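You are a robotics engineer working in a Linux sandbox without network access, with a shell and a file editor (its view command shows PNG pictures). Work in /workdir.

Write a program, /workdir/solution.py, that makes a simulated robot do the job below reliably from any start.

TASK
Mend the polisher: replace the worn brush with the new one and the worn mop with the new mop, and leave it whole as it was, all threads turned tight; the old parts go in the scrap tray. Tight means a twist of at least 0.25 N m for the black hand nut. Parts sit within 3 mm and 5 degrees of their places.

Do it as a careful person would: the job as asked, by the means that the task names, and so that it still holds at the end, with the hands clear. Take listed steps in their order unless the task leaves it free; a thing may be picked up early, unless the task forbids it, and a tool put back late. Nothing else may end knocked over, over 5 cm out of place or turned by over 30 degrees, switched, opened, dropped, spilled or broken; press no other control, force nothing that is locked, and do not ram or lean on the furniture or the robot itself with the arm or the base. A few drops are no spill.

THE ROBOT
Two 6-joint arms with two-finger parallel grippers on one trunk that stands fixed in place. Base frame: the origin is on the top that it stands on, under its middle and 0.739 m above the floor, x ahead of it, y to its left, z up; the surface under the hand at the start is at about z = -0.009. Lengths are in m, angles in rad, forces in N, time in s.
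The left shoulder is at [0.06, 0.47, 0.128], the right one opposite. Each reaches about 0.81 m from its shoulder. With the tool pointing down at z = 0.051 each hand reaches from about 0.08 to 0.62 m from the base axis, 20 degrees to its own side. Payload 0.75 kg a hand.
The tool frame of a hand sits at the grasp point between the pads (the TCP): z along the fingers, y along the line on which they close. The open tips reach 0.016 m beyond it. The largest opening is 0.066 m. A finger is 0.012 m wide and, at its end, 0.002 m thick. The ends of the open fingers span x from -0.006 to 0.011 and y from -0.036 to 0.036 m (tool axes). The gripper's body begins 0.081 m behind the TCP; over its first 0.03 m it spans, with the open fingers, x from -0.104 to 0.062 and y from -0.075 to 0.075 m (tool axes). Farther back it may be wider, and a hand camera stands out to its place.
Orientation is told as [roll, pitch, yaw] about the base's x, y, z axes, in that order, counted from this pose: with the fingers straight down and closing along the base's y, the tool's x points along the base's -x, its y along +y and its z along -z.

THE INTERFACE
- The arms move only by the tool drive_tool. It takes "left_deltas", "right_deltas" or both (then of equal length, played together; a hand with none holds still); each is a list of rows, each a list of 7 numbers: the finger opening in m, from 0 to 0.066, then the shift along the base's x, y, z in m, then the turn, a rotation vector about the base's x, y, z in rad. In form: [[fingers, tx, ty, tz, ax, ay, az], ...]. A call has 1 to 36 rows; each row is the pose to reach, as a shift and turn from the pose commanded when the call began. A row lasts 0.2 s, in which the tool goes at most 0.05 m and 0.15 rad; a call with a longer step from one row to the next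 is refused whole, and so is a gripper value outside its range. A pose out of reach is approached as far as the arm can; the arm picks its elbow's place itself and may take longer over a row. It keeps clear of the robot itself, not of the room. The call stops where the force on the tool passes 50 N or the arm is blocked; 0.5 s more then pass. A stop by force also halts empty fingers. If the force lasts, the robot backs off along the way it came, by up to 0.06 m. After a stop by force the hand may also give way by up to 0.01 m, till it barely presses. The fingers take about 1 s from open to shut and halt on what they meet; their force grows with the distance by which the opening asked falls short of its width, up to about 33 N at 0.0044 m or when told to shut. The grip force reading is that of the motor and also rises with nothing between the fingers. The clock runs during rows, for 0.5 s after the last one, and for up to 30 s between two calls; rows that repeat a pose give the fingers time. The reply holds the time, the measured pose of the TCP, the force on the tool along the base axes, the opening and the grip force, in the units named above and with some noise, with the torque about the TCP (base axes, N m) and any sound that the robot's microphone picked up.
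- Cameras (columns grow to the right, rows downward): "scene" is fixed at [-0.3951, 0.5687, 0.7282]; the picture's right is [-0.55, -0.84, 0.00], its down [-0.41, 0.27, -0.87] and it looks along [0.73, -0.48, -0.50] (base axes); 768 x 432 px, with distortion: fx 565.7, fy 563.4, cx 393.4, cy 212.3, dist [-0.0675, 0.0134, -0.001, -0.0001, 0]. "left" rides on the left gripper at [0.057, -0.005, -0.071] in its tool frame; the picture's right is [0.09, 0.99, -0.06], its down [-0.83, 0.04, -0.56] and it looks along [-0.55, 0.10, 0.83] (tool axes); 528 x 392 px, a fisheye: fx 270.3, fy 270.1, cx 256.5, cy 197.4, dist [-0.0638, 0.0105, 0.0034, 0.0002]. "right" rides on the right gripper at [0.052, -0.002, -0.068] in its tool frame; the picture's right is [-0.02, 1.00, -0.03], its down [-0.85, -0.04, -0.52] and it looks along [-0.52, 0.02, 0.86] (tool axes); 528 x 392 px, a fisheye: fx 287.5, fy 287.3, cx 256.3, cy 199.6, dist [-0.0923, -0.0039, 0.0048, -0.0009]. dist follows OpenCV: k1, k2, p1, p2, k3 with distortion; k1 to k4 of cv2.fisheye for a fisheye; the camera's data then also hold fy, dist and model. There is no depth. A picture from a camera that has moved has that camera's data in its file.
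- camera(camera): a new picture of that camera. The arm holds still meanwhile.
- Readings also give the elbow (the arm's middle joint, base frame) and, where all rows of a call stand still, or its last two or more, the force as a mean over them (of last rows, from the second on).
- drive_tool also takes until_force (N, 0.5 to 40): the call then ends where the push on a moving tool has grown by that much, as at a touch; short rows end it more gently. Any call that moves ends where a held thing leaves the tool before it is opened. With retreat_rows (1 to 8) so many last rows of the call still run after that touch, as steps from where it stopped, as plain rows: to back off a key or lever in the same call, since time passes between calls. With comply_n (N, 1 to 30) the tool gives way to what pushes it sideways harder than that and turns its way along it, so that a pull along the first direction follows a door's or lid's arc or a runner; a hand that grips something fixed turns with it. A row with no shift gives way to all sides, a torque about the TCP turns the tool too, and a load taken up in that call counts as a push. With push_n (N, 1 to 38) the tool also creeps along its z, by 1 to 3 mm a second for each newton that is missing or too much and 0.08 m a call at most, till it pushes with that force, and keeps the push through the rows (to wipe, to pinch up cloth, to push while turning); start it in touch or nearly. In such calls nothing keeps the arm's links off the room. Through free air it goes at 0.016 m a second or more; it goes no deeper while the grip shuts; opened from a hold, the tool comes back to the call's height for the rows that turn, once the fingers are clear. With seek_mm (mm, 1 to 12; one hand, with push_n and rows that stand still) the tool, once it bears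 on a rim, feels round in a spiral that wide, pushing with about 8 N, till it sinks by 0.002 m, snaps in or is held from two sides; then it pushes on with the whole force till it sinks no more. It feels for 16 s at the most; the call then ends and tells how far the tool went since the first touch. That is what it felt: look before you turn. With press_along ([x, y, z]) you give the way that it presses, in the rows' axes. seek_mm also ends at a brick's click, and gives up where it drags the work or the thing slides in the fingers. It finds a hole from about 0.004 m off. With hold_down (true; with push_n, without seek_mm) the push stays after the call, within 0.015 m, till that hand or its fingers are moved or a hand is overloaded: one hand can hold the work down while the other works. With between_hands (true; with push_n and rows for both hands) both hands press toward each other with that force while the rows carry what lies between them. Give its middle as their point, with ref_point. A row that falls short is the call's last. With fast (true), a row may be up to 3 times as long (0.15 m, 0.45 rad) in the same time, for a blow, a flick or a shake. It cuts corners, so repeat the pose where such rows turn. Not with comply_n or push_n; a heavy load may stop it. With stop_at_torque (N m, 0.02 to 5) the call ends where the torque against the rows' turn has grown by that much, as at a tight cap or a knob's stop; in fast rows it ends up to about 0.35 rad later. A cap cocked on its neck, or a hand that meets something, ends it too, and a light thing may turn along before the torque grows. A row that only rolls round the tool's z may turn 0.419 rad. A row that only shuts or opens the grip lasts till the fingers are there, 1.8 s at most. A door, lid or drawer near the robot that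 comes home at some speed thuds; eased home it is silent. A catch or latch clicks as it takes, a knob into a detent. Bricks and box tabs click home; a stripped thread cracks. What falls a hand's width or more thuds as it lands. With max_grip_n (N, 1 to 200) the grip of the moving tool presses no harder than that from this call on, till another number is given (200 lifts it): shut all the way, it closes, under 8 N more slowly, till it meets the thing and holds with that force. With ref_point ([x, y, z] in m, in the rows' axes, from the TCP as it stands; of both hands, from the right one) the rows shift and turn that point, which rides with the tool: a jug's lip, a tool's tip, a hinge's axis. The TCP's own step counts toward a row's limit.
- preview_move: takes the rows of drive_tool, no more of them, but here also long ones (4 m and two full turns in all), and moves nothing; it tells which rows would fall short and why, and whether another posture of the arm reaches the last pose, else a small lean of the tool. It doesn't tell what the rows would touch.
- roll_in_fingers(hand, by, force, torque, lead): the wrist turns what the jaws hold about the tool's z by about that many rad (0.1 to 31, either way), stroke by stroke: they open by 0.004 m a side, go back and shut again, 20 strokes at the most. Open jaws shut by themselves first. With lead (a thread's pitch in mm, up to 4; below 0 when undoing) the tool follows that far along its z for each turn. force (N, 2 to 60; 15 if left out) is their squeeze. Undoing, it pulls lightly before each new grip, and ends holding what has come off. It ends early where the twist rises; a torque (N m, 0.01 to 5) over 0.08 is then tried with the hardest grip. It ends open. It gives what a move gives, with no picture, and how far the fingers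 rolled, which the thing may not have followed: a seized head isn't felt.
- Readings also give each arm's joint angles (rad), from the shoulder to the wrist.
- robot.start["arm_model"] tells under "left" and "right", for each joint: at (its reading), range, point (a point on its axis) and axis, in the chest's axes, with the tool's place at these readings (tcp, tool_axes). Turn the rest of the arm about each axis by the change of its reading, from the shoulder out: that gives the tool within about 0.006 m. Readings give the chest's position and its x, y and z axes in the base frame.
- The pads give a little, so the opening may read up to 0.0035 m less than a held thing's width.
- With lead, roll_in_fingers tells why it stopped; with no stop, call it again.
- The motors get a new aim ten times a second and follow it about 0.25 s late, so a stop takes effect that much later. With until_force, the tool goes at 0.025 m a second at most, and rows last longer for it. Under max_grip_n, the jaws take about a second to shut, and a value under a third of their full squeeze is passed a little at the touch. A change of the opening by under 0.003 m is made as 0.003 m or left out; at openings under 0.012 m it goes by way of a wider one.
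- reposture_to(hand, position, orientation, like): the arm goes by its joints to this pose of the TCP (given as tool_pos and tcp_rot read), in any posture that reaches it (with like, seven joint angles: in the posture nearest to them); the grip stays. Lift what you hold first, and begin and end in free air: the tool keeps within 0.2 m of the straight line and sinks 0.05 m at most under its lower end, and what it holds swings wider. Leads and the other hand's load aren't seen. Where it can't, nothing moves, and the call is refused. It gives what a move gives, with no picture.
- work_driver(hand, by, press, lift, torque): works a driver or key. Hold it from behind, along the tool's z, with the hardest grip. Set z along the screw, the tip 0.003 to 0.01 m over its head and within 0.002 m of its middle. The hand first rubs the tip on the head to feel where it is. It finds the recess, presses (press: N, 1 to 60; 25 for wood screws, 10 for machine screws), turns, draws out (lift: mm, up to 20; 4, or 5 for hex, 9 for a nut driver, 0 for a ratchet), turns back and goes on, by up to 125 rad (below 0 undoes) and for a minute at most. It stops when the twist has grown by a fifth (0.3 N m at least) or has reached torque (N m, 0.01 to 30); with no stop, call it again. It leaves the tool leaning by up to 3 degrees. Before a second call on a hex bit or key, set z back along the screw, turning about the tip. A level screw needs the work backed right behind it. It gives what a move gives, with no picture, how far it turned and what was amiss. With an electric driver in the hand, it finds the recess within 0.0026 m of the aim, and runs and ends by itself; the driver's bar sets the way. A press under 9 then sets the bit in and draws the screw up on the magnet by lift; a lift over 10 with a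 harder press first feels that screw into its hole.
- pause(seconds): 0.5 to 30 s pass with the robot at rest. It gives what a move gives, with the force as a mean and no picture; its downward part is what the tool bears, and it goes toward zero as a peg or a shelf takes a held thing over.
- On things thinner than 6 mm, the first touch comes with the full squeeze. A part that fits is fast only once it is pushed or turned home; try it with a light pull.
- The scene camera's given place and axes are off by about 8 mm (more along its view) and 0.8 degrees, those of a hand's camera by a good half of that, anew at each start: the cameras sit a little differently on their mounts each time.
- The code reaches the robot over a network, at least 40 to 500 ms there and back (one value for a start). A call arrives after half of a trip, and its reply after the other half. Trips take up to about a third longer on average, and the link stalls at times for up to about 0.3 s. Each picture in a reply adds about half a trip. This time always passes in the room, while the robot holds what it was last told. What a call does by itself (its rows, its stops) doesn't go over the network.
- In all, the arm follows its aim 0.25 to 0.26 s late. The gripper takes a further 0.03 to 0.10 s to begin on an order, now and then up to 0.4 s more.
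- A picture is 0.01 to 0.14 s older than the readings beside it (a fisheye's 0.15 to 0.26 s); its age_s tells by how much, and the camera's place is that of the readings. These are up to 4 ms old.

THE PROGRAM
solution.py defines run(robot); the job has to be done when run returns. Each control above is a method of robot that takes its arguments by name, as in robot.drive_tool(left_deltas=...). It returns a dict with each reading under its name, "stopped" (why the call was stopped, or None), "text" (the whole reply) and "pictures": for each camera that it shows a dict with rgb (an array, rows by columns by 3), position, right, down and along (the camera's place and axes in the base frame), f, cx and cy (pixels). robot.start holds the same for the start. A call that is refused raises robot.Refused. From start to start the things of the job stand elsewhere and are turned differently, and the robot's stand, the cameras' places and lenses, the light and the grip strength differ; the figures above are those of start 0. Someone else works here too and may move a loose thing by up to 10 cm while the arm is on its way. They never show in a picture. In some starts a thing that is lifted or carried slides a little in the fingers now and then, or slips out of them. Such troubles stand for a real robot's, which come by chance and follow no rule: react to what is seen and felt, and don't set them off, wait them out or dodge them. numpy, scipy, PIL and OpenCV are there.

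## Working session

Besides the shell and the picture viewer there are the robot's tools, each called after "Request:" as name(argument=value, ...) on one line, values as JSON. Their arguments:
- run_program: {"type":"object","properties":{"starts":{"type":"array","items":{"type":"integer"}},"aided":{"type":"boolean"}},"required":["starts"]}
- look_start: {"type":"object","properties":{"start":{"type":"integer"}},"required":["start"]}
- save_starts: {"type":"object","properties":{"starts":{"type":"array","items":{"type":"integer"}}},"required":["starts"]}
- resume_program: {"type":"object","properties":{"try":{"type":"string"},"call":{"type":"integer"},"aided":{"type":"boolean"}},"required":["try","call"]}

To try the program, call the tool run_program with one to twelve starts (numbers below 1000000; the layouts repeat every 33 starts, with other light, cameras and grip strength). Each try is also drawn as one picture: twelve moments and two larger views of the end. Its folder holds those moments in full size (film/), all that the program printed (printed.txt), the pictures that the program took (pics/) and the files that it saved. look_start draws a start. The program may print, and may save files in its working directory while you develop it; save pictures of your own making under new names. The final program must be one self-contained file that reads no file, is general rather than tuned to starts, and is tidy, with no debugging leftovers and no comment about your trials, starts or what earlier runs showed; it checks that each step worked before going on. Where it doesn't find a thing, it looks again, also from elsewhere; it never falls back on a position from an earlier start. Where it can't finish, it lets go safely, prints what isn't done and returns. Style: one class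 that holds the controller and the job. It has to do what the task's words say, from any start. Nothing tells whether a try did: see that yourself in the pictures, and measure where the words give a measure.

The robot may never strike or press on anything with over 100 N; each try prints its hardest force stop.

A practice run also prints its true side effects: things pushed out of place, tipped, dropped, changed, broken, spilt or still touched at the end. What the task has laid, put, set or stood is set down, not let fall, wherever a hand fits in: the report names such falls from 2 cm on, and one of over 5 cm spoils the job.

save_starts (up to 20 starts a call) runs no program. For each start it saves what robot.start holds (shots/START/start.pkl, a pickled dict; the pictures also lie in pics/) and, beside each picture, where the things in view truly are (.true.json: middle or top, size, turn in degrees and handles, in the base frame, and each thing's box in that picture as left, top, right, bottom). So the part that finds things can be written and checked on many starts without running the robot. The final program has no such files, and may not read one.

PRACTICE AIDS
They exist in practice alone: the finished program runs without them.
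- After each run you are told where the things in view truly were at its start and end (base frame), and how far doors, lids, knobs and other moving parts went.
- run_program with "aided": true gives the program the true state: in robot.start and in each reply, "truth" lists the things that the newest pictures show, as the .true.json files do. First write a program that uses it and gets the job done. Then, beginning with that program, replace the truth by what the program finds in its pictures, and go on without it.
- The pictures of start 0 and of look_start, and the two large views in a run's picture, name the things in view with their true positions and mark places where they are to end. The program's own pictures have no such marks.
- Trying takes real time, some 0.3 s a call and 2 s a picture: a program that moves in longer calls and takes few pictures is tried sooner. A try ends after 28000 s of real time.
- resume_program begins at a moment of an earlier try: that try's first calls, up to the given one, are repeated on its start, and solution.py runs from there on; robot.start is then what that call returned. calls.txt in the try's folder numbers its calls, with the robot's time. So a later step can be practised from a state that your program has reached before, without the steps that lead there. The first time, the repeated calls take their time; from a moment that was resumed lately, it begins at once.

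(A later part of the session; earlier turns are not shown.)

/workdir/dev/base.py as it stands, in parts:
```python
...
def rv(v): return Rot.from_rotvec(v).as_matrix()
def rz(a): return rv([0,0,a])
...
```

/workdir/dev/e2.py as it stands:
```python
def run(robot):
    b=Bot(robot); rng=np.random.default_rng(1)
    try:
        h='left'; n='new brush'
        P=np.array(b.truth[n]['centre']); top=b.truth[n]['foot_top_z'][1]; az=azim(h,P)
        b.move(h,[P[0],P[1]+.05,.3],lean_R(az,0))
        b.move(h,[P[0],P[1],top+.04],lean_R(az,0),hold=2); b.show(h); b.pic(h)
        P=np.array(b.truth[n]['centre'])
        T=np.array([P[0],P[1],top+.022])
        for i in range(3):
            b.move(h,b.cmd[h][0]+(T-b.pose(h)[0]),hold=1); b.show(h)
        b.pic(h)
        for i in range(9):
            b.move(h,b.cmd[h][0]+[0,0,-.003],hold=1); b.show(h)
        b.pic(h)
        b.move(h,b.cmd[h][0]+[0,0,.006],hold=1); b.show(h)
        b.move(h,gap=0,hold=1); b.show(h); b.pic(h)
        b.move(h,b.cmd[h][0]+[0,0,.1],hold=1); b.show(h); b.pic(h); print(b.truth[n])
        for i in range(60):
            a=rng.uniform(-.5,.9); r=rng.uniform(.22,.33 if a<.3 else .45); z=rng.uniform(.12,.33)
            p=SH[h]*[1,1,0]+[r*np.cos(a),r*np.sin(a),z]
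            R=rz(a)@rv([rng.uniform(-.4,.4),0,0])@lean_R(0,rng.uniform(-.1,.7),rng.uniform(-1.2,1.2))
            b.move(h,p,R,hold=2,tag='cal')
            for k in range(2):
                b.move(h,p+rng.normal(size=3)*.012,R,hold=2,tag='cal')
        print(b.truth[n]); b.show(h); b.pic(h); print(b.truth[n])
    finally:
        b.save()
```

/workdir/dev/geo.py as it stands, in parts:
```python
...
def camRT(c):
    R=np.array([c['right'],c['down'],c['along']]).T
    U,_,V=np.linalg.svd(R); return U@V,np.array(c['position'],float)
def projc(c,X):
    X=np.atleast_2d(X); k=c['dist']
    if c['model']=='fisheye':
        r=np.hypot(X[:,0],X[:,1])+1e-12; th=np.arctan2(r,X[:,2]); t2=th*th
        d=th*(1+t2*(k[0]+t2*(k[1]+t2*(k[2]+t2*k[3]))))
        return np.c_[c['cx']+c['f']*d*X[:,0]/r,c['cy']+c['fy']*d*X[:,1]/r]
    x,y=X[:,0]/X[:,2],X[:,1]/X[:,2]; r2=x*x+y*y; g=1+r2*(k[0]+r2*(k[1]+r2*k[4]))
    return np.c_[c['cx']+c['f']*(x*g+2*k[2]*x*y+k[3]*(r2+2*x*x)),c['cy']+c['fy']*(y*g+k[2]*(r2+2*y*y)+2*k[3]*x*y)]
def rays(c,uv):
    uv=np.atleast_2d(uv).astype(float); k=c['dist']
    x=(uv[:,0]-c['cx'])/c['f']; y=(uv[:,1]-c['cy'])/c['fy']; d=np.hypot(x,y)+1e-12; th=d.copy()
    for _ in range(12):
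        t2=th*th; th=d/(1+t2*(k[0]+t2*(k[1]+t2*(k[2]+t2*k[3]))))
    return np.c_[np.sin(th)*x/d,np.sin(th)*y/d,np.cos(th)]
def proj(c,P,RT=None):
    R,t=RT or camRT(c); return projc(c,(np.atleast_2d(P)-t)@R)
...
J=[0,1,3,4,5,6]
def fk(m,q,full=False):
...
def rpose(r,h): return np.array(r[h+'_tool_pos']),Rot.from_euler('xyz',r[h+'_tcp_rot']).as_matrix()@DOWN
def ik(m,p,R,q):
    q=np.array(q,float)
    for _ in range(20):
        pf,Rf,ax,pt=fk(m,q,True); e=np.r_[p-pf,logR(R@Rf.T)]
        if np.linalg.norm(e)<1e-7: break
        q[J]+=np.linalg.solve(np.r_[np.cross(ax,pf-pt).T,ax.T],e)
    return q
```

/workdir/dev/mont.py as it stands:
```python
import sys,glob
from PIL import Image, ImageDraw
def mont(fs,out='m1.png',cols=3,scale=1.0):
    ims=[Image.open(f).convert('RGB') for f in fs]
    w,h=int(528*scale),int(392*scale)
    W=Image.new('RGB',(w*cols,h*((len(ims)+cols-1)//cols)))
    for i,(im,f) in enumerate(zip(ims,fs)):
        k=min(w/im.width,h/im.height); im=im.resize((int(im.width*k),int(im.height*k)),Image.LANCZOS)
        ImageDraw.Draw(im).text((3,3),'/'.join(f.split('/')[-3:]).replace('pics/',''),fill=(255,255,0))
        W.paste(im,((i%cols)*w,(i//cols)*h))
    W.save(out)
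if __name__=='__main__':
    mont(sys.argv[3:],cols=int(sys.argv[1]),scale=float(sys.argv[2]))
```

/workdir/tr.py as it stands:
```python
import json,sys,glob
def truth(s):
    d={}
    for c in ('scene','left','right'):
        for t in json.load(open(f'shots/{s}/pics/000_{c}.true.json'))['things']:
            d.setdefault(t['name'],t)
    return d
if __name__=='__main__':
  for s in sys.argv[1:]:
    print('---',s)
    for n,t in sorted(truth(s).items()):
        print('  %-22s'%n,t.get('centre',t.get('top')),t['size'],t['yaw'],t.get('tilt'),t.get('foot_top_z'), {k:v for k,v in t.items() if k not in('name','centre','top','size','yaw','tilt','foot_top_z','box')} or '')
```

```bash
cd /workdir
python3 dev/mont.py 5 .6 $(ls runs/005_start8/pics/*right.png | tail -14)  $(ls runs/005_start8/pics/*left.png | tail -6)
```

```text
(no output)
```

View /workdir/m1.png

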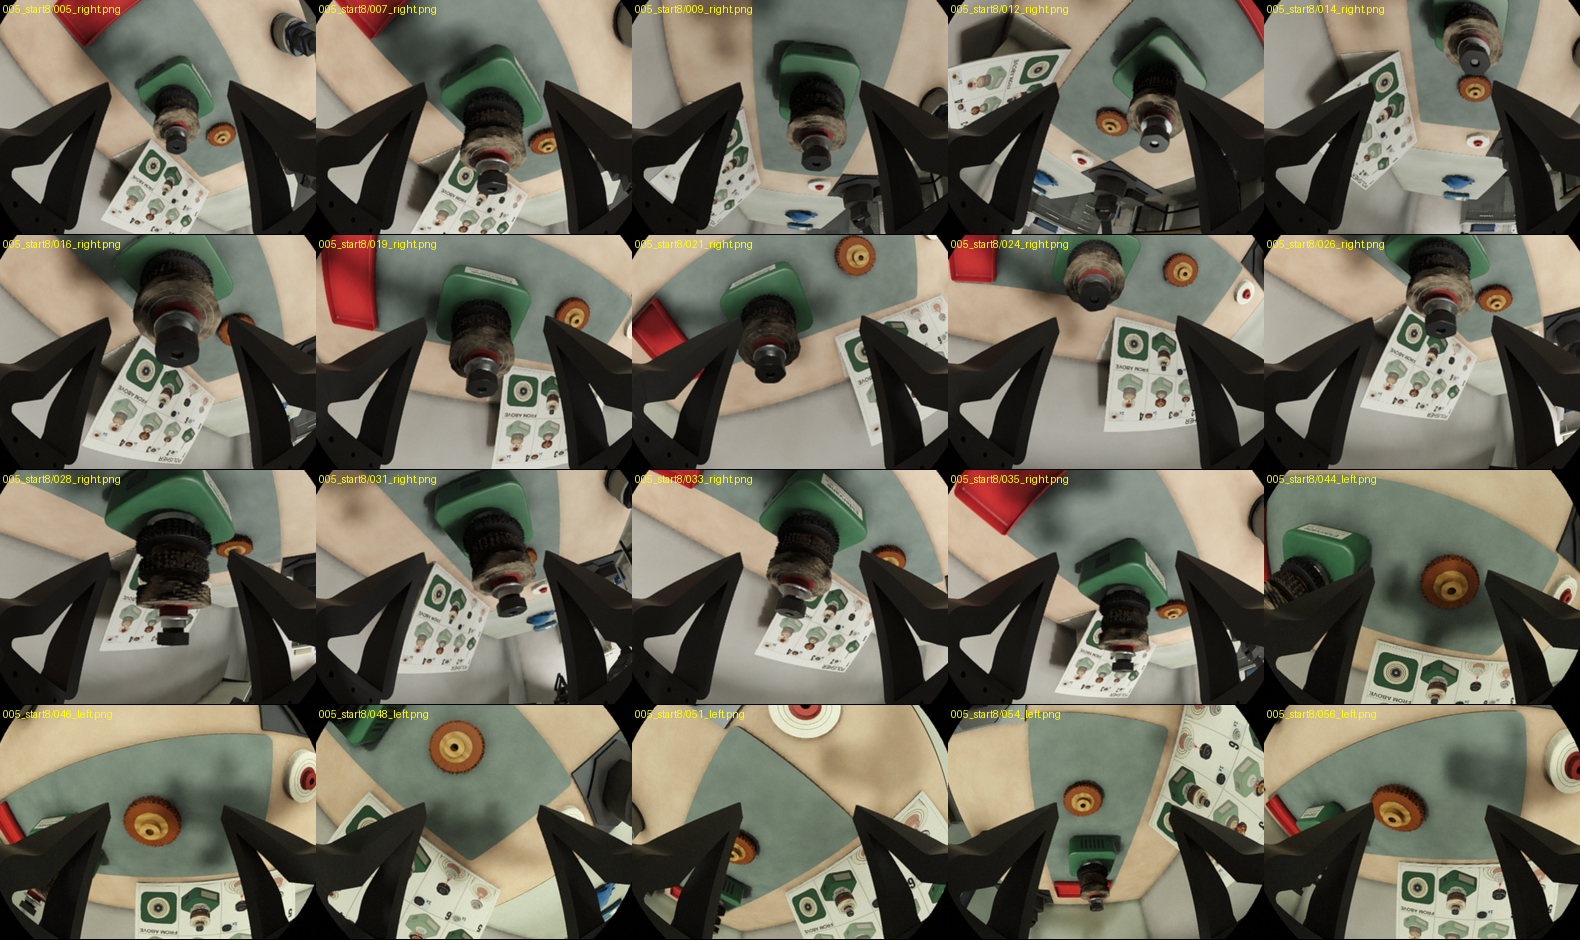

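```bash
cd /workdir; cat > dev/ba.py <<'E'
import sys; sys.path.insert(0,'/workdir/dev')
from geo import *
import time
def views(run,h,tags=('cal',)):
    L=pickle.load(open(f'/workdir/runs/{run}/log.pkl','rb')); st=L[0][1]; m=st['arm_model'][h]
    p,Rt=rpose(st,h); R0,t0=camRT(st['pictures'][h]); mR,mt=Rt.T@R0,Rt.T@(t0-p); V=[]
    for tag,r,cmd in L:
        if 't' in r: last=r
        if tag in tags and h in r['pictures']:
            c=dict(r['pictures'][h]); R,t=camRT(c); Rt=R@mR.T; p=t-Rt@mt
            c['q']=ik(m,p,Rt,last[h+'_joint angles']); c['truth']={t['name']:t for t in r.get('truth',[])}; c['gap']=last[h+'_finger_gap']; c['dp']=p-last[h+'_tool_pos']; V.append(c)
    return m,mR,mt,V
def feats(c):
    g=cv2.cvtColor(c['rgb'],cv2.COLOR_RGB2GRAY)
    k,d=cv2.SIFT_create(1200,contrastThreshold=.015,enable_precise_upscale=True).detectAndCompute(g,None)
    return np.array([p.pt for p in k]),np.sqrt(d/d.sum(1,keepdims=True)),np.array([p.size for p in k])
def campose(m,mR,mt,q,x):
    q=q.copy(); q[J[1:]]+=x[:5]; p,R=fk(m,q); return R@rv(x[8:11])@mR,p+R@(mt+x[5:8])
def calib(m,mR,mt,V,free=False,tip=None):
    F=[feats(c) for c in V]; I=[];K=[];A=[];B=[];S=[]
    for i in range(len(V)):
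        for k in range(i):
            for a,b in cv2.BFMatcher().knnMatch(F[i][1],F[k][1],k=2):
                ua,ub=F[i][0][a.queryIdx],F[k][0][a.trainIdx]
                if a.distance<.8*b.distance and np.linalg.norm(ua-ub)>5: I.append(i);K.append(k);A.append(ua);B.append(ub);S.append(F[i][2][a.queryIdx])
    I,K,A,B,S=map(np.array,(I,K,A,B,S)); sig=np.r_[.008,.008,.05,.05,.05,[.004]*3,[.006]*3,[1 if free else 1e-4]*3]
    def err(x):
        c=dict(V[0]); c['cx']+=x[11]; c['cy']+=x[12]; c['f']+=x[13]; c['fy']+=x[13]
        P=[campose(m,mR,mt,v['q'],x) for v in V]; R=np.array([p[0] for p in P]); t=np.array([p[1] for p in P])
        a=np.einsum('nij,nj->ni',R[I],rays(c,A)); b=np.einsum('nij,nj->ni',R[K],rays(c,B)); d=t[I]-t[K]
        na,nb=np.cross(d,a),np.cross(d,b)
        return 280*np.sum(na*b,1)/np.sqrt(np.sum(na*na+nb*nb,1))
    x=np.zeros(14); w=1/np.sqrt(1+(S/6)**2)
    for sc in (15,5,1.5,.6,.4,.4,.4):
        for it in range(3):
            e=err(x); Jm=np.array([(err(x+d)-e) for d in np.diag(sig*1e-3)]).T*1e3
            W=w*w/(1+(e*w/sc)**2)**2/max(sc,.5)**2
            H=Jm.T@(Jm*W[:,None])+np.eye(14); x=x-sig*np.linalg.solve(H,Jm.T@(W*e)+x/sig)
    e=err(x); ok=np.abs(e)<1
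    return x,sig*np.sqrt(np.diag(np.linalg.inv(H))),ok.sum(),len(e),np.median(np.abs(e[ok]))
if __name__=='__main__':
  for s in (22,5,8,6):
    for h in ('left','right'):
        m,mR,mt,V=views(f'005_start{s}',h)
        for free in ((False,True) if h=='right' else (False,)):
            t=time.time(); x,sd,n,N,md=calib(m,mR,mt,V,free)
            print(s,h,' '.join('%.1f'%v for v in np.r_[x[:11]*1e3,x[11:]]),'|',n,N,'%.2f'%md,'%.1fs'%(time.time()-t))
            if s==22: print('   sd',' '.join('%.1f'%v for v in np.r_[sd[:11]*1e3,sd[11:]]), np.std([v['dp'] for v in V],0)*1e3)
E
python3 dev/ba.py; python3 -c "import cv2,scipy,numpy; print(cv2.__version__,scipy.__version__,numpy.__version__)"
```

```text
22 left 3.5 0.5 41.4 16.0 45.7 1.0 1.8 5.7 -0.1 -0.8 -0.9 -0.0 0.0 0.0 | 1176 2451 0.20 1.0s
   sd 2.5 1.6 0.4 1.5 6.1 0.3 0.4 0.8 0.7 0.7 5.9 0.0 0.0 0.0 [0.1229 0.2607 0.1013]
22 right 3.6 6.3 -47.9 -53.5 -4.0 -3.8 -3.0 0.8 -1.6 -4.5 0.1 0.0 0.0 0.0 | 4901 7924 0.18 2.0s
   sd 1.2 0.8 0.1 0.6 6.0 0.2 0.3 0.3 0.3 0.4 5.9 0.0 0.0 0.0 [0.1786 0.1839 0.2123]
22 right 3.3 6.1 -47.9 -53.4 -5.2 -3.1 -2.7 0.1 -2.9 -4.6 0.1 0.5 -0.2 0.6 | 4903 7924 0.18 2.1s
   sd 1.3 0.9 0.2 0.7 6.0 0.3 0.3 0.3 0.9 1.3 5.9 0.3 0.4 0.2 [0.1786 0.1839 0.2123]
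5 left 4.7 -8.4 -54.6 -3.5 54.4 2.6 0.7 -1.6 1.9 -3.1 -0.9 -0.0 -0.0 -0.0 | 1545 2841 0.21 0.9s
5 right -1.0 -7.5 31.6 7.7 53.1 -0.7 -4.6 8.8 5.2 1.7 1.2 0.0 0.0 0.0 | 5204 9379 0.18 2.7s
5 right -1.1 -7.2 31.6 7.3 52.7 -0.1 -4.5 8.5 4.7 1.6 1.2 0.2 -0.1 0.5 | 5207 9379 0.18 2.8s
8 left -4.2 -7.8 56.1 -41.7 18.2 -2.7 2.7 2.0 4.3 -4.7 -0.5 0.0 0.0 0.0 | 1180 2597 0.19 1.1s
8 right 4.4 2.3 -0.5 16.8 1.1 -1.8 -2.4 2.3 -3.5 0.8 0.3 0.0 0.0 0.0 | 4614 8387 0.18 2.3s
8 right 3.3 3.1 -0.6 16.4 0.5 -0.3 -2.1 1.0 -3.7 -2.5 0.2 0.2 0.7 1.0 | 4618 8387 0.18 2.2s
6 left 0.1 -1.7 58.8 38.2 -10.4 -0.2 0.2 -2.1 5.9 1.2 0.1 0.0 0.0 -0.0 | 766 1883 0.22 0.8s
6 right 2.9 -0.7 39.9 -27.1 -37.8 2.5 -1.7 -2.9 1.6 -8.9 -0.4 0.0 0.0 0.0 | 4043 7895 0.21 2.1s
6 right 2.6 -1.6 39.9 -26.6 -39.0 2.6 -1.7 -3.9 0.0 -10.5 -0.4 0.5 0.5 0.3 | 4044 7895 0.20 2.2s
4.12.0 1.16.1 2.3.5
```

```bash
cd /workdir; cat > /tmp/g.py <<'E'
import sys; sys.path.insert(0,'dev')
from ba import *
C={}
for s in (22,5,8,6):
    for h in ('left','right'):
        m,mR,mt,V=views(f'005_start{s}',h); x=calib(m,mR,mt,V)[0]
        for v in V: v['RT']=campose(m,mR,mt,v['q'],x)
        C[s,h]=(m,mR,mt,V,x)
pickle.dump(C,open('/tmp/C.pkl','wb'))
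def gam(a): return (255*(a/255.)**.55).astype(np.uint8)
m,mR,mt,V,x=C[5,'right']; RT=(rv(x[8:11])@mR,mt+x[5:8])
mean=np.mean([v['rgb'] for v in V],0)
im=cv2.resize(gam(mean[100:300,80:460]),None,fx=4,fy=4,interpolation=cv2.INTER_CUBIC)
for y in (-.033,.033):
    for X,Z in [(0,0),(0,.016),(.006,.016),(-.006,.016),(0.006,0),(-.006,0)]:
        u=(proj(V[0],[X,y,Z],RT)[0]-[80,100]+.5)*4-.5; cv2.circle(im,tuple(u.round().astype(int)),2,(255,0,0),-1)
row=[]
for s,i in ((5,10),(6,10),(5,5),(8,4)):
    v=C[s,'right'][3][i]; u=proj(v,v['truth']['black hand nut']['centre'],v['RT'])[0]
    row.append(cv2.resize(gam(cv2.getRectSubPix(v['rgb'],(114,150),(u[0],u[1]-20))),(380,500),interpolation=cv2.INTER_CUBIC)[::-1,::-1])
cv2.imwrite('m1.png',np.vstack([im,np.hstack(row)])[...,::-1])
E
python3 /tmp/g.py
```

```text
(no output)
```

View /workdir/m1.png

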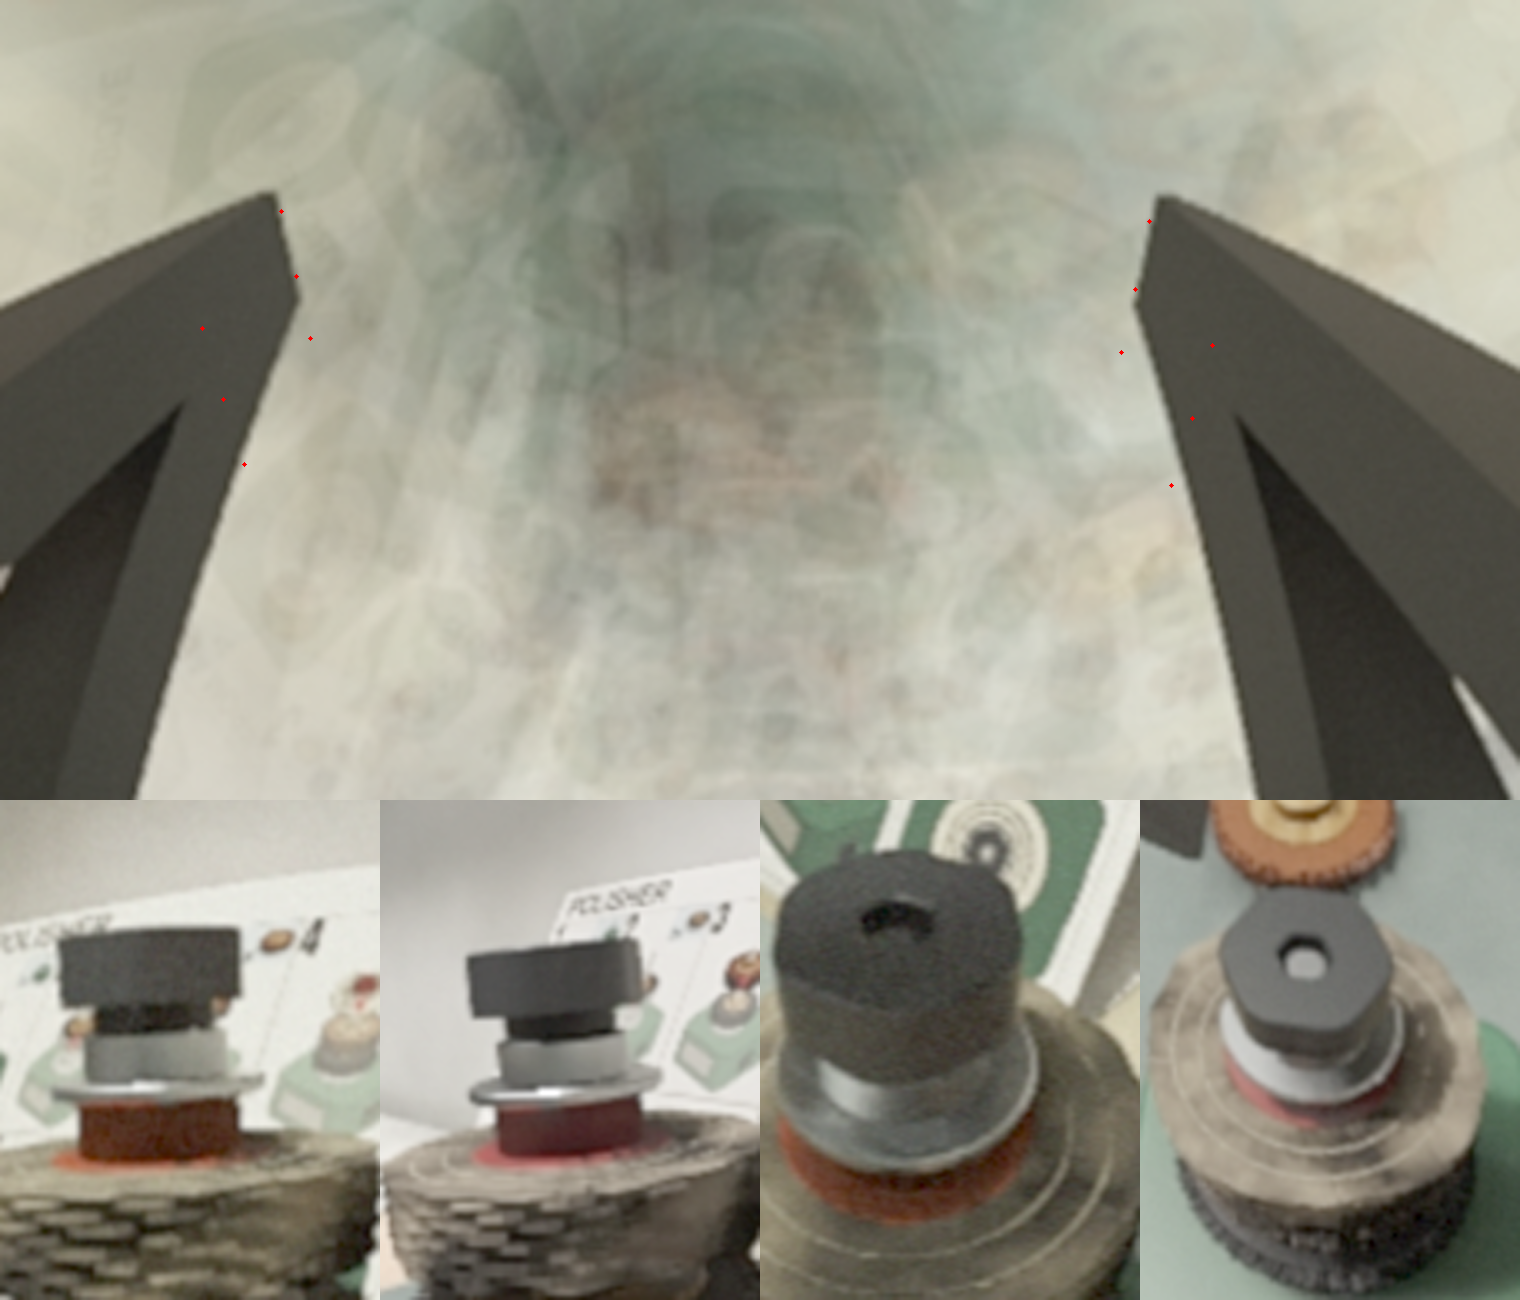

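```bash
cd /workdir; cat > dev/fing.py <<'E'
import sys; sys.path.insert(0,'/workdir/dev')
from ba import *
C=pickle.load(open('/tmp/C.pkl','rb'))
def model(g):
    x0,x1,zt,xb,yo,yb,xo=g; P=[];T=[]
    for s in (-1,1):
        for a,b,n in (([x0,.033,zt],[x1,.033,zt],6),([x0,.033,zt],[xb,.033,zt-.03],12),([x1,.033+yo,zt],[xo,.033+yb,zt-.025],12)):
            a=np.array(a)*[1,s,1]; b=np.array(b)*[1,s,1]
            for t in np.linspace(.15,.85,n): P.append(a+(b-a)*t); T.append(b-a)
    return np.array(P),np.array(T)
g=np.array([-.002,.008,.016,-.008,.002,.02,.014]); K=list(C); dt=np.zeros((8,3))
M={k:np.mean([v['rgb'] for v in C[k][3]],0).astype(np.float32).mean(2) for k in K}
def RT(k,d):
    m,mR,mt,V,x=C[k]; return rv(x[8:11])@mR,mt+x[5:8]+d
for w in (25,15,10,6,3,3):
    obs=[]
    for k,d in zip(K,dt):
        c=C[k][3][0]; P,T=model(g); u=proj(c,P,RT(k,d)); t=proj(c,P+T*.01,RT(k,d))-u; n=t[:,::-1]*[1,-1]; n/=np.linalg.norm(n,axis=1,keepdims=True)
        s=np.arange(-w,w+.1,.25); G=(u[:,None]+n[:,None]*s[None,:,None]).astype(np.float32)
        pr=cv2.remap(cv2.GaussianBlur(M[k],(0,0),.8),G[...,0],G[...,1],cv2.INTER_CUBIC); o=s[np.abs(np.gradient(pr,axis=1)).argmax(1)]
        obs.append((u+n*o[:,None],n))
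    def res(y):
        P,T=model(y[:7]); D=y[7:].reshape(8,3)
        return np.concatenate([np.sum((proj(C[k][3][0],P,RT(k,d))-o)*n,1) for k,d,(o,n) in zip(K,D,obs)]+[D.ravel()*300])
    r=least_squares(res,np.r_[g,dt.ravel()],loss='soft_l1',x_scale=1e-3); g=r.x[:7]; dt=r.x[7:].reshape(8,3)
print(g*1e3,r.fun.std()); print((dt*1e3).round(2)); print(r.fun[:-24].reshape(8,-1).mean(0).round(1)); print(r.fun[:-24].reshape(8,-1).std(1))
print(np.mean([C[k][4][5:8]+d for k,d in zip(K,dt)],0))
E
python3 dev/fing.py
```

```text
[-1.8637  7.8904 15.7258 -6.8846  2.1221 12.3975 13.1275] 0.45998193279789695
[[-0.23 -0.22  0.43]
 [ 0.33 -0.93 -1.58]
 [-0.38  0.8   4.23]
 [-0.01 -0.35 -0.24]
 [ 0.08 -0.28  1.07]
 [ 0.26 -0.41 -0.07]
 [-0.55  0.22 -3.13]
 [ 0.5  -0.27 -0.04]]
[-0.1 -0.1 -0.  -0.2 -0.1 -0.5  0.2  0.   0.1  0.  -0.1 -0.1 -0.   0.1 -0.1  0.  -0.1  0.2 -0.3 -0.  -0.2 -0.2 -0.3 -0.3 -0.4 -0.3 -0.3 -0.3 -0.4 -0.3 -0.1
 -0.2 -0.3 -0.4 -0.3 -0.1  0.2 -0.   0.   0.   0.2  0.1 -0.2 -0.2 -0.  -0.1 -0.1 -0.1 -0.2 -0.3 -0.1 -0.2 -0.2 -0.3 -0.3 -0.4 -0.3 -0.3 -0.2 -0.4]
[0.4362 0.4917 0.3896 0.4856 0.3395 0.3858 0.2725 0.3773]
[-0.0004 -0.0009  0.0017]
```

```bash
cd /workdir; cat > dev/vis0.py <<'E'
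import sys; sys.path.insert(0,'/workdir/dev')
from ba import *
from types import SimpleNamespace as NS
def unit(v): return v/np.maximum(np.linalg.norm(v,axis=-1,keepdims=True),1e-12)
def mkview(c,toolRT=None,gap=.066):
    v=NS(lens=c,R=c['RT'][0],t=c['RT'][1],rgb=c['rgb'])
    v.tone=cv2.GaussianBlur(np.sqrt(c['rgb'].astype(np.float32)+4)*16,(0,0),.9)
    s=cv2.GaussianBlur(v.tone,(0,0),.8); gx=cv2.Sobel(s,-1,1,0)/8; gy=cv2.Sobel(s,-1,0,1)/8
    xx,yy,xy=(gx*gx).sum(2),(gy*gy).sum(2),(gx*gy).sum(2)
    v.field=np.dstack([xx-yy,2*xy])/(xx+yy+16)[...,None]
    v.free=np.ones(xx.shape,np.uint8)
    if toolRT is not None:
        for sg in (-1,1):
            P=np.array([[-.003,0,.0165],[.009,0,.0165],[.009,.003,.0165],[.019,.024,-.03],[.024,.04,-.045],[-.009,0,-.02],[-.014,0,-.06],[-.014,.04,-.06]])+[0,gap/2-.0005,0]
            cv2.fillConvexPoly(v.free,cv2.convexHull(proj(c,P*[1,sg,1],toolRT).astype(np.int32)),0)
    v.field*=v.free[...,None]
    return v
def project(v,P):
    return projc(v.lens,(P.reshape(-1,3)-v.t)@v.R).reshape(P.shape[:-1]+(2,))
def sample(img,uv,mode=cv2.INTER_LINEAR):
    uv=uv.astype(np.float32); return cv2.remap(img,uv[...,0],uv[...,1],mode)
ANG=np.linspace(0,2*np.pi,48,endpoint=False)
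def ring(r,z,lobe=0):
    q=r*(1+lobe*np.cos(6*ANG)); P=np.c_[q*np.cos(ANG),q*np.sin(ANG),np.full(48,z)]
    return P,unit(np.roll(P,-1,0)-np.roll(P,1,0))
def edges(shape,eye):
    P=[];T=[];ID=[]
    for i,(r,z0,z1,lobe) in enumerate(shape['tiers']):
        for k,z in enumerate((z0,z1)):
            p,t=ring(r,z,lobe); P.append(p);T.append(t); ID+=[f't{i}'+'bt'[k]]*48
        d=unit(p[:,:2]-eye[:2]); side=d[:,0]*eye[1]-d[:,1]*eye[0]
        if np.hypot(*eye[:2])>1.5*r:
            for j in (side.argmin(),side.argmax()):
                zs=np.linspace(z0,z1,6)[1:-1]; P.append(np.c_[np.tile(p[j,:2],(4,1)),zs]); T.append(np.tile([0,0,1.],(4,1))); ID+=[f't{i}s']*4
    for i,(r,z) in enumerate(shape['rings']):
        p,t=ring(r,z); P.append(p);T.append(t); ID+=[f'r{i}']*48
    P=np.concatenate(P);T=np.concatenate(T); ok=np.ones(len(P),bool); D=eye-P; dz=np.where(np.abs(D[:,2])<1e-6,1e-6,D[:,2])
    near=-(P[:,:2]*D[:,:2]).sum(1)/(D[:,:2]**2).sum(1)
    for r,z0,z1,lobe in shape['tiers']:
        a,b=(z0-.2-P[:,2])/dz,(z1-.2-P[:,2])/dz; lo,hi=np.maximum(np.minimum(a,b),0),np.maximum(a,b)
        X=P+D*np.clip(near,lo,hi)[:,None]
        ok&=~((hi>lo)&(np.hypot(X[:,0],X[:,1])<r*(.99-lobe)))
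    return P,T,ok,np.array(ID)
def frame(x): return rv([x[3],x[4],0])@rz(x[5]),x[6]*1e-3
def placed(shape,v,x):
    R,s=frame(x); P,T,ok,ID=edges(shape,R.T@(v.t-x[:3])/s); return P[ok],T[ok],ID[ok]
def normals(v,W,T):
    u=project(v,W); return u,unit(project(v,W+T*1e-4)-u)[...,::-1]*[1,-1]
def scores(shape,views,x,offs):
    tot=0;cnt=0
    for v in views:
        R,s=frame(x); P,T,_=placed(shape,v,x); P,T=P[::2],T[::2]; W=x[:3]+s*P@R.T; u,n=normals(v,W,T@R.T)
        f=sample(v.field,project(v,W[None]+offs[:,None])); tot=tot+f[...,0]@(n[:,0]**2-n[:,1]**2)+f[...,1]@(2*n[:,0]*n[:,1]); cnt+=len(P)
    return tot/cnt
def grid(*ax): return np.stack(np.meshgrid(*ax,indexing='ij'),-1).reshape(-1,len(ax))
def snap(v,u,n,w):
    s=np.arange(-w-1,w+1.01,.25); G=u[:,None]+n[:,None]*s[None,:,None]
    pr=sample(v.tone,G,cv2.INTER_CUBIC); g=np.linalg.norm(pr[:,4:]-pr[:,:-4],axis=2); s=s[2:-2]
    pk=np.zeros_like(g); pk[:,1:-1]=np.where((g[:,1:-1]>g[:,:-2])&(g[:,1:-1]>=g[:,2:]),g[:,1:-1],0)
    j=(np.sqrt(pk)/(1+(s/w)**2)).argmax(1); st=pk[np.arange(len(j)),j]
    return s[j],st**2/(st**2+25)*sample(v.free,G,cv2.INTER_NEAREST).min(1)
def refine(shape,views,x,sig,ws=(4,3,3,2,2,2),rep=None):
    x0=x.copy(); sig=np.array(sig,float)+1e-7
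    for w in ws:
        H=np.eye(7); g=-(x-x0)/sig
        for v in views:
            R,s=frame(x); P,T,ID=placed(shape,v,x); u,n=normals(v,x[:3]+s*P@R.T,T@R.T); e,wt=snap(v,u,n,w); Jm=[]
            for d in np.diag(sig*1e-3):
                y=x+d; R2,s2=frame(y); Jm.append(((project(v,y[:3]+s2*P@R2.T)-u)*n).sum(1)*1e3)
            Jm=np.array(Jm).T; W=wt/(1+(e/(.35*w))**2); H+=Jm.T@(Jm*W[:,None]); g+=Jm.T@(W*e)
        x=x+sig*np.linalg.solve(H,g)
    if rep is not None:
        for v in views:
            R,s=frame(x); P,T,ID=placed(shape,v,x); u,n=normals(v,x[:3]+s*P@R.T,T@R.T); e,wt=snap(v,u,n,3)
            dr=((project(v,x[:3]+s*(P+unit(P*[1,1,0])*.1)@R.T)-u)*n).sum(1)*10; dz=((project(v,x[:3]+s*(P+[0,0,.1])@R.T)-u)*n).sum(1)*10
            for k in set(ID): rep.setdefault(str(k),[]).append(np.c_[dr,dz,e,wt][ID==k])
    return x
def report(rep):
    for k in sorted(rep):
        D=np.concatenate(rep[k]); y=np.zeros(2)
        for it in range(10):
            W=D[:,3]/(1+((D[:,2]-D[:,:2]@y)/.6)**2); y=np.linalg.solve(D[:,:2].T@(D[:,:2]*W[:,None])+np.eye(2),D[:,:2].T@(W*D[:,2]))
        print('%s dr %.2f dz %.2f w %.2f n %d;'%(k,*y,W.mean(),len(D)),end=' ')
    print()
def draw(shape,v,x,size=400,span=None):
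    R,s=frame(x); P,T,ID=placed(shape,v,x); u=project(v,x[:3]+s*P@R.T); c=(u.min(0)+u.max(0))/2; k=size/(span or (np.ptp(u,axis=0).max()+20))
    im=cv2.warpAffine((255*(v.rgb/255.)**.6).astype(np.uint8),np.array([[k,0,size/2-k*c[0]],[0,k,size/2-k*c[1]]]),(size,size),flags=cv2.INTER_CUBIC)
    for p in (u-c)*k+size/2: cv2.circle(im,tuple(p.round().astype(int)),1,(0,255,255),-1)
    return im
STACK=dict(tiers=[(17.5,-13,0,.03),(12,-19,-13,0),(14,-28,-19,0),(21,-31,-28,0),(15,-43,-31,0),(41,-61,-43,0)],rings=[(5,0),(21,-43)])
BRUSH=dict(tiers=[(15,-12,0,0),(45,-34,-12,0)],rings=[(6,0),(26,-12)])
MOP=dict(tiers=[(15,-12,0,0),(47,-30,-12,0)],rings=[(6,0),(21,-12),(28,-12),(36,-12)])
E
cat > /tmp/h.py <<'E'
import sys; sys.path.insert(0,'/workdir/dev')
from vis0 import *
C=pickle.load(open('/tmp/C.pkl','rb')); ims=[]
for shape,name,h in ((STACK,'black hand nut','right'),(BRUSH,'new brush','left'),(MOP,'new mop','left')):
  rep={}; row=[]
  for s in (22,5,8,6):
    m,mR,mt,V,x=C[s,h]; tr=V[-1]['truth']
    for c in V: tr={**c['truth'],**tr}
    if s==22 and h=='left':
        V2=views('003_start22',h,('',))[3]
        for v in V2: v['RT']=campose(m,mR,mt,v['q'],x)
        V=V2
    vs=[mkview(c,(rv(x[8:11])@mR,mt+x[5:8])) for c in V]
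    t=tr[name]; sc=tr['shoe polisher']['size'][0]/.15
    y=np.r_[t['centre'][:2],t['centre'][2]+t['size'][2]/2,0,0,np.radians(t['yaw']),sc]; y0=y.copy()
    o=grid(*[np.arange(-.02,.0201,.002)]*2,np.arange(-.01,.0101,.002)); S=scores(shape,vs,y,o); y[:3]+=o[S.argmax()]
    y=refine(shape,vs,y,[.01]*3+[.1,.1,.3,.03],rep=rep)
    print(name,s,S.max().round(2),scores(shape,vs,y,np.zeros((1,3))).round(2),((y-y0)[:3]*1e3).round(1),np.degrees((y-y0)[3:6]).round(1),y[6].round(3),round(sc,3))
    row.append(draw(shape,vs[{22:1,5:10,8:4,6:5}[s] if h=='right' else int(np.argmax([scores(shape,[v],y,np.zeros((1,3)))[0]/np.linalg.norm(v.t-y[:3]) for v in vs]))],y))
  report(rep); ims.append(np.hstack(row))
cv2.imwrite('m1.png',np.vstack(ims)[...,::-1])
E
time python3 /tmp/h.py
```

```text
black hand nut 22 0.5 [0.52] [15.4 -6.2 -1.3] [ 0.4 -0.1  8.5] 1.01 1.007
black hand nut 5 0.54 [0.56] [-4.2  5.5  0.5] [ 0.1 -0.4 -3.3] 0.942 0.94
black hand nut 8 0.5 [0.54] [-4.7  1.6 -2.1] [-0.3 -0.3 -4.7] 0.937 0.933
black hand nut 6 0.52 [0.56] [ 0.3  6.4 -1.2] [ 0.  -0.3  3. ] 0.977 0.967
r0 dr -0.12 dz -0.12 w 0.52 n 2544; r1 dr 0.24 dz 0.52 w 0.44 n 1585; t0b dr 0.15 dz -0.27 w 0.44 n 1493; t0s dr -0.04 dz -0.00 w 0.42 n 448; t0t dr 0.09 dz -0.26 w 0.45 n 2628; t1b dr 1.05 dz 0.11 w 0.56 n 763; t1s dr -0.50 dz -0.00 w 0.60 n 58; t2b dr -0.49 dz 0.14 w 0.40 n 1357; t2s dr -0.50 dz -0.00 w 0.39 n 312; t2t dr -0.51 dz 0.11 w 0.54 n 1106; t3b dr -0.22 dz 0.66 w 0.56 n 1353; t3s dr 0.03 dz -0.00 w 0.43 n 448; t3t dr 0.22 dz -0.86 w 0.47 n 1882; t4b dr 0.43 dz 0.73 w 0.55 n 994; t4s dr 0.52 dz -0.00 w 0.57 n 71; t5b dr 0.49 dz 0.26 w 0.41 n 1238; t5s dr 0.92 dz -0.00 w 0.47 n 448; t5t dr 0.66 dz -0.16 w 0.40 n 2231; 
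new brush 22 0.33 [0.37] [-9.  -1.7 -1.3] [ 0.8  0.7 -7. ] 1.024 1.007
new brush 5 0.66 [0.67] [9.1 7.  5.3] [ 0.1  0.9 -8.2] 0.957 0.94
new brush 8 0.7 [0.73] [ 7.  -6.   3.4] [0.5 1.3 3.8] 0.955 0.933
new brush 6 0.47 [0.5] [-11.8  -7.6  -3.7] [ 1.2  0.9 11.1] 0.99 0.967
r0 dr -0.24 dz -0.00 w 0.48 n 1536; r1 dr 0.37 dz 0.29 w 0.49 n 1395; t0b dr 0.09 dz 0.57 w 0.39 n 787; t0s dr -0.06 dz -0.00 w 0.29 n 256; t0t dr 0.54 dz -0.05 w 0.36 n 1536; t1b dr -0.11 dz 1.48 w 0.37 n 676; t1s dr 0.73 dz 0.00 w 0.47 n 232; t1t dr -0.02 dz -1.32 w 0.35 n 1528; 
new mop 22 0.52 [0.56] [-6.7 -3.4 -1.9] [ 0.  -0.1  2.5] 1.013 1.007
new mop 5 0.46 [0.54] [4.  2.5 6.1] [ 0.7 -8.9 -5.9] 0.947 0.94
new mop 8 0.28 [0.29] [10.9 -4.9  3.2] [ 0.7 -0.2  7.6] 0.941 0.933
new mop 6 0.51 [0.52] [-8.6 -7.6 -2.5] [ 0.9 -0.6  0.8] 0.978 0.967
r0 dr -0.05 dz -0.15 w 0.43 n 1536; r1 dr 0.12 dz 0.28 w 0.50 n 1277; r2 dr 0.53 dz 0.17 w 0.32 n 1483; r3 dr -0.30 dz 0.35 w 0.31 n 1529; t0b dr 0.22 dz 0.23 w 0.34 n 734; t0s dr 0.22 dz -0.00 w 0.28 n 248; t0t dr 0.43 dz -0.43 w 0.34 n 1536; t1b dr -0.15 dz 0.22 w 0.38 n 560; t1s dr -0.01 dz -0.00 w 0.37 n 192; t1t dr 0.08 dz -0.12 w 0.35 n 1536; 
real	0m9.233s
user	0m15.021s
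sys	0m0.721s
```

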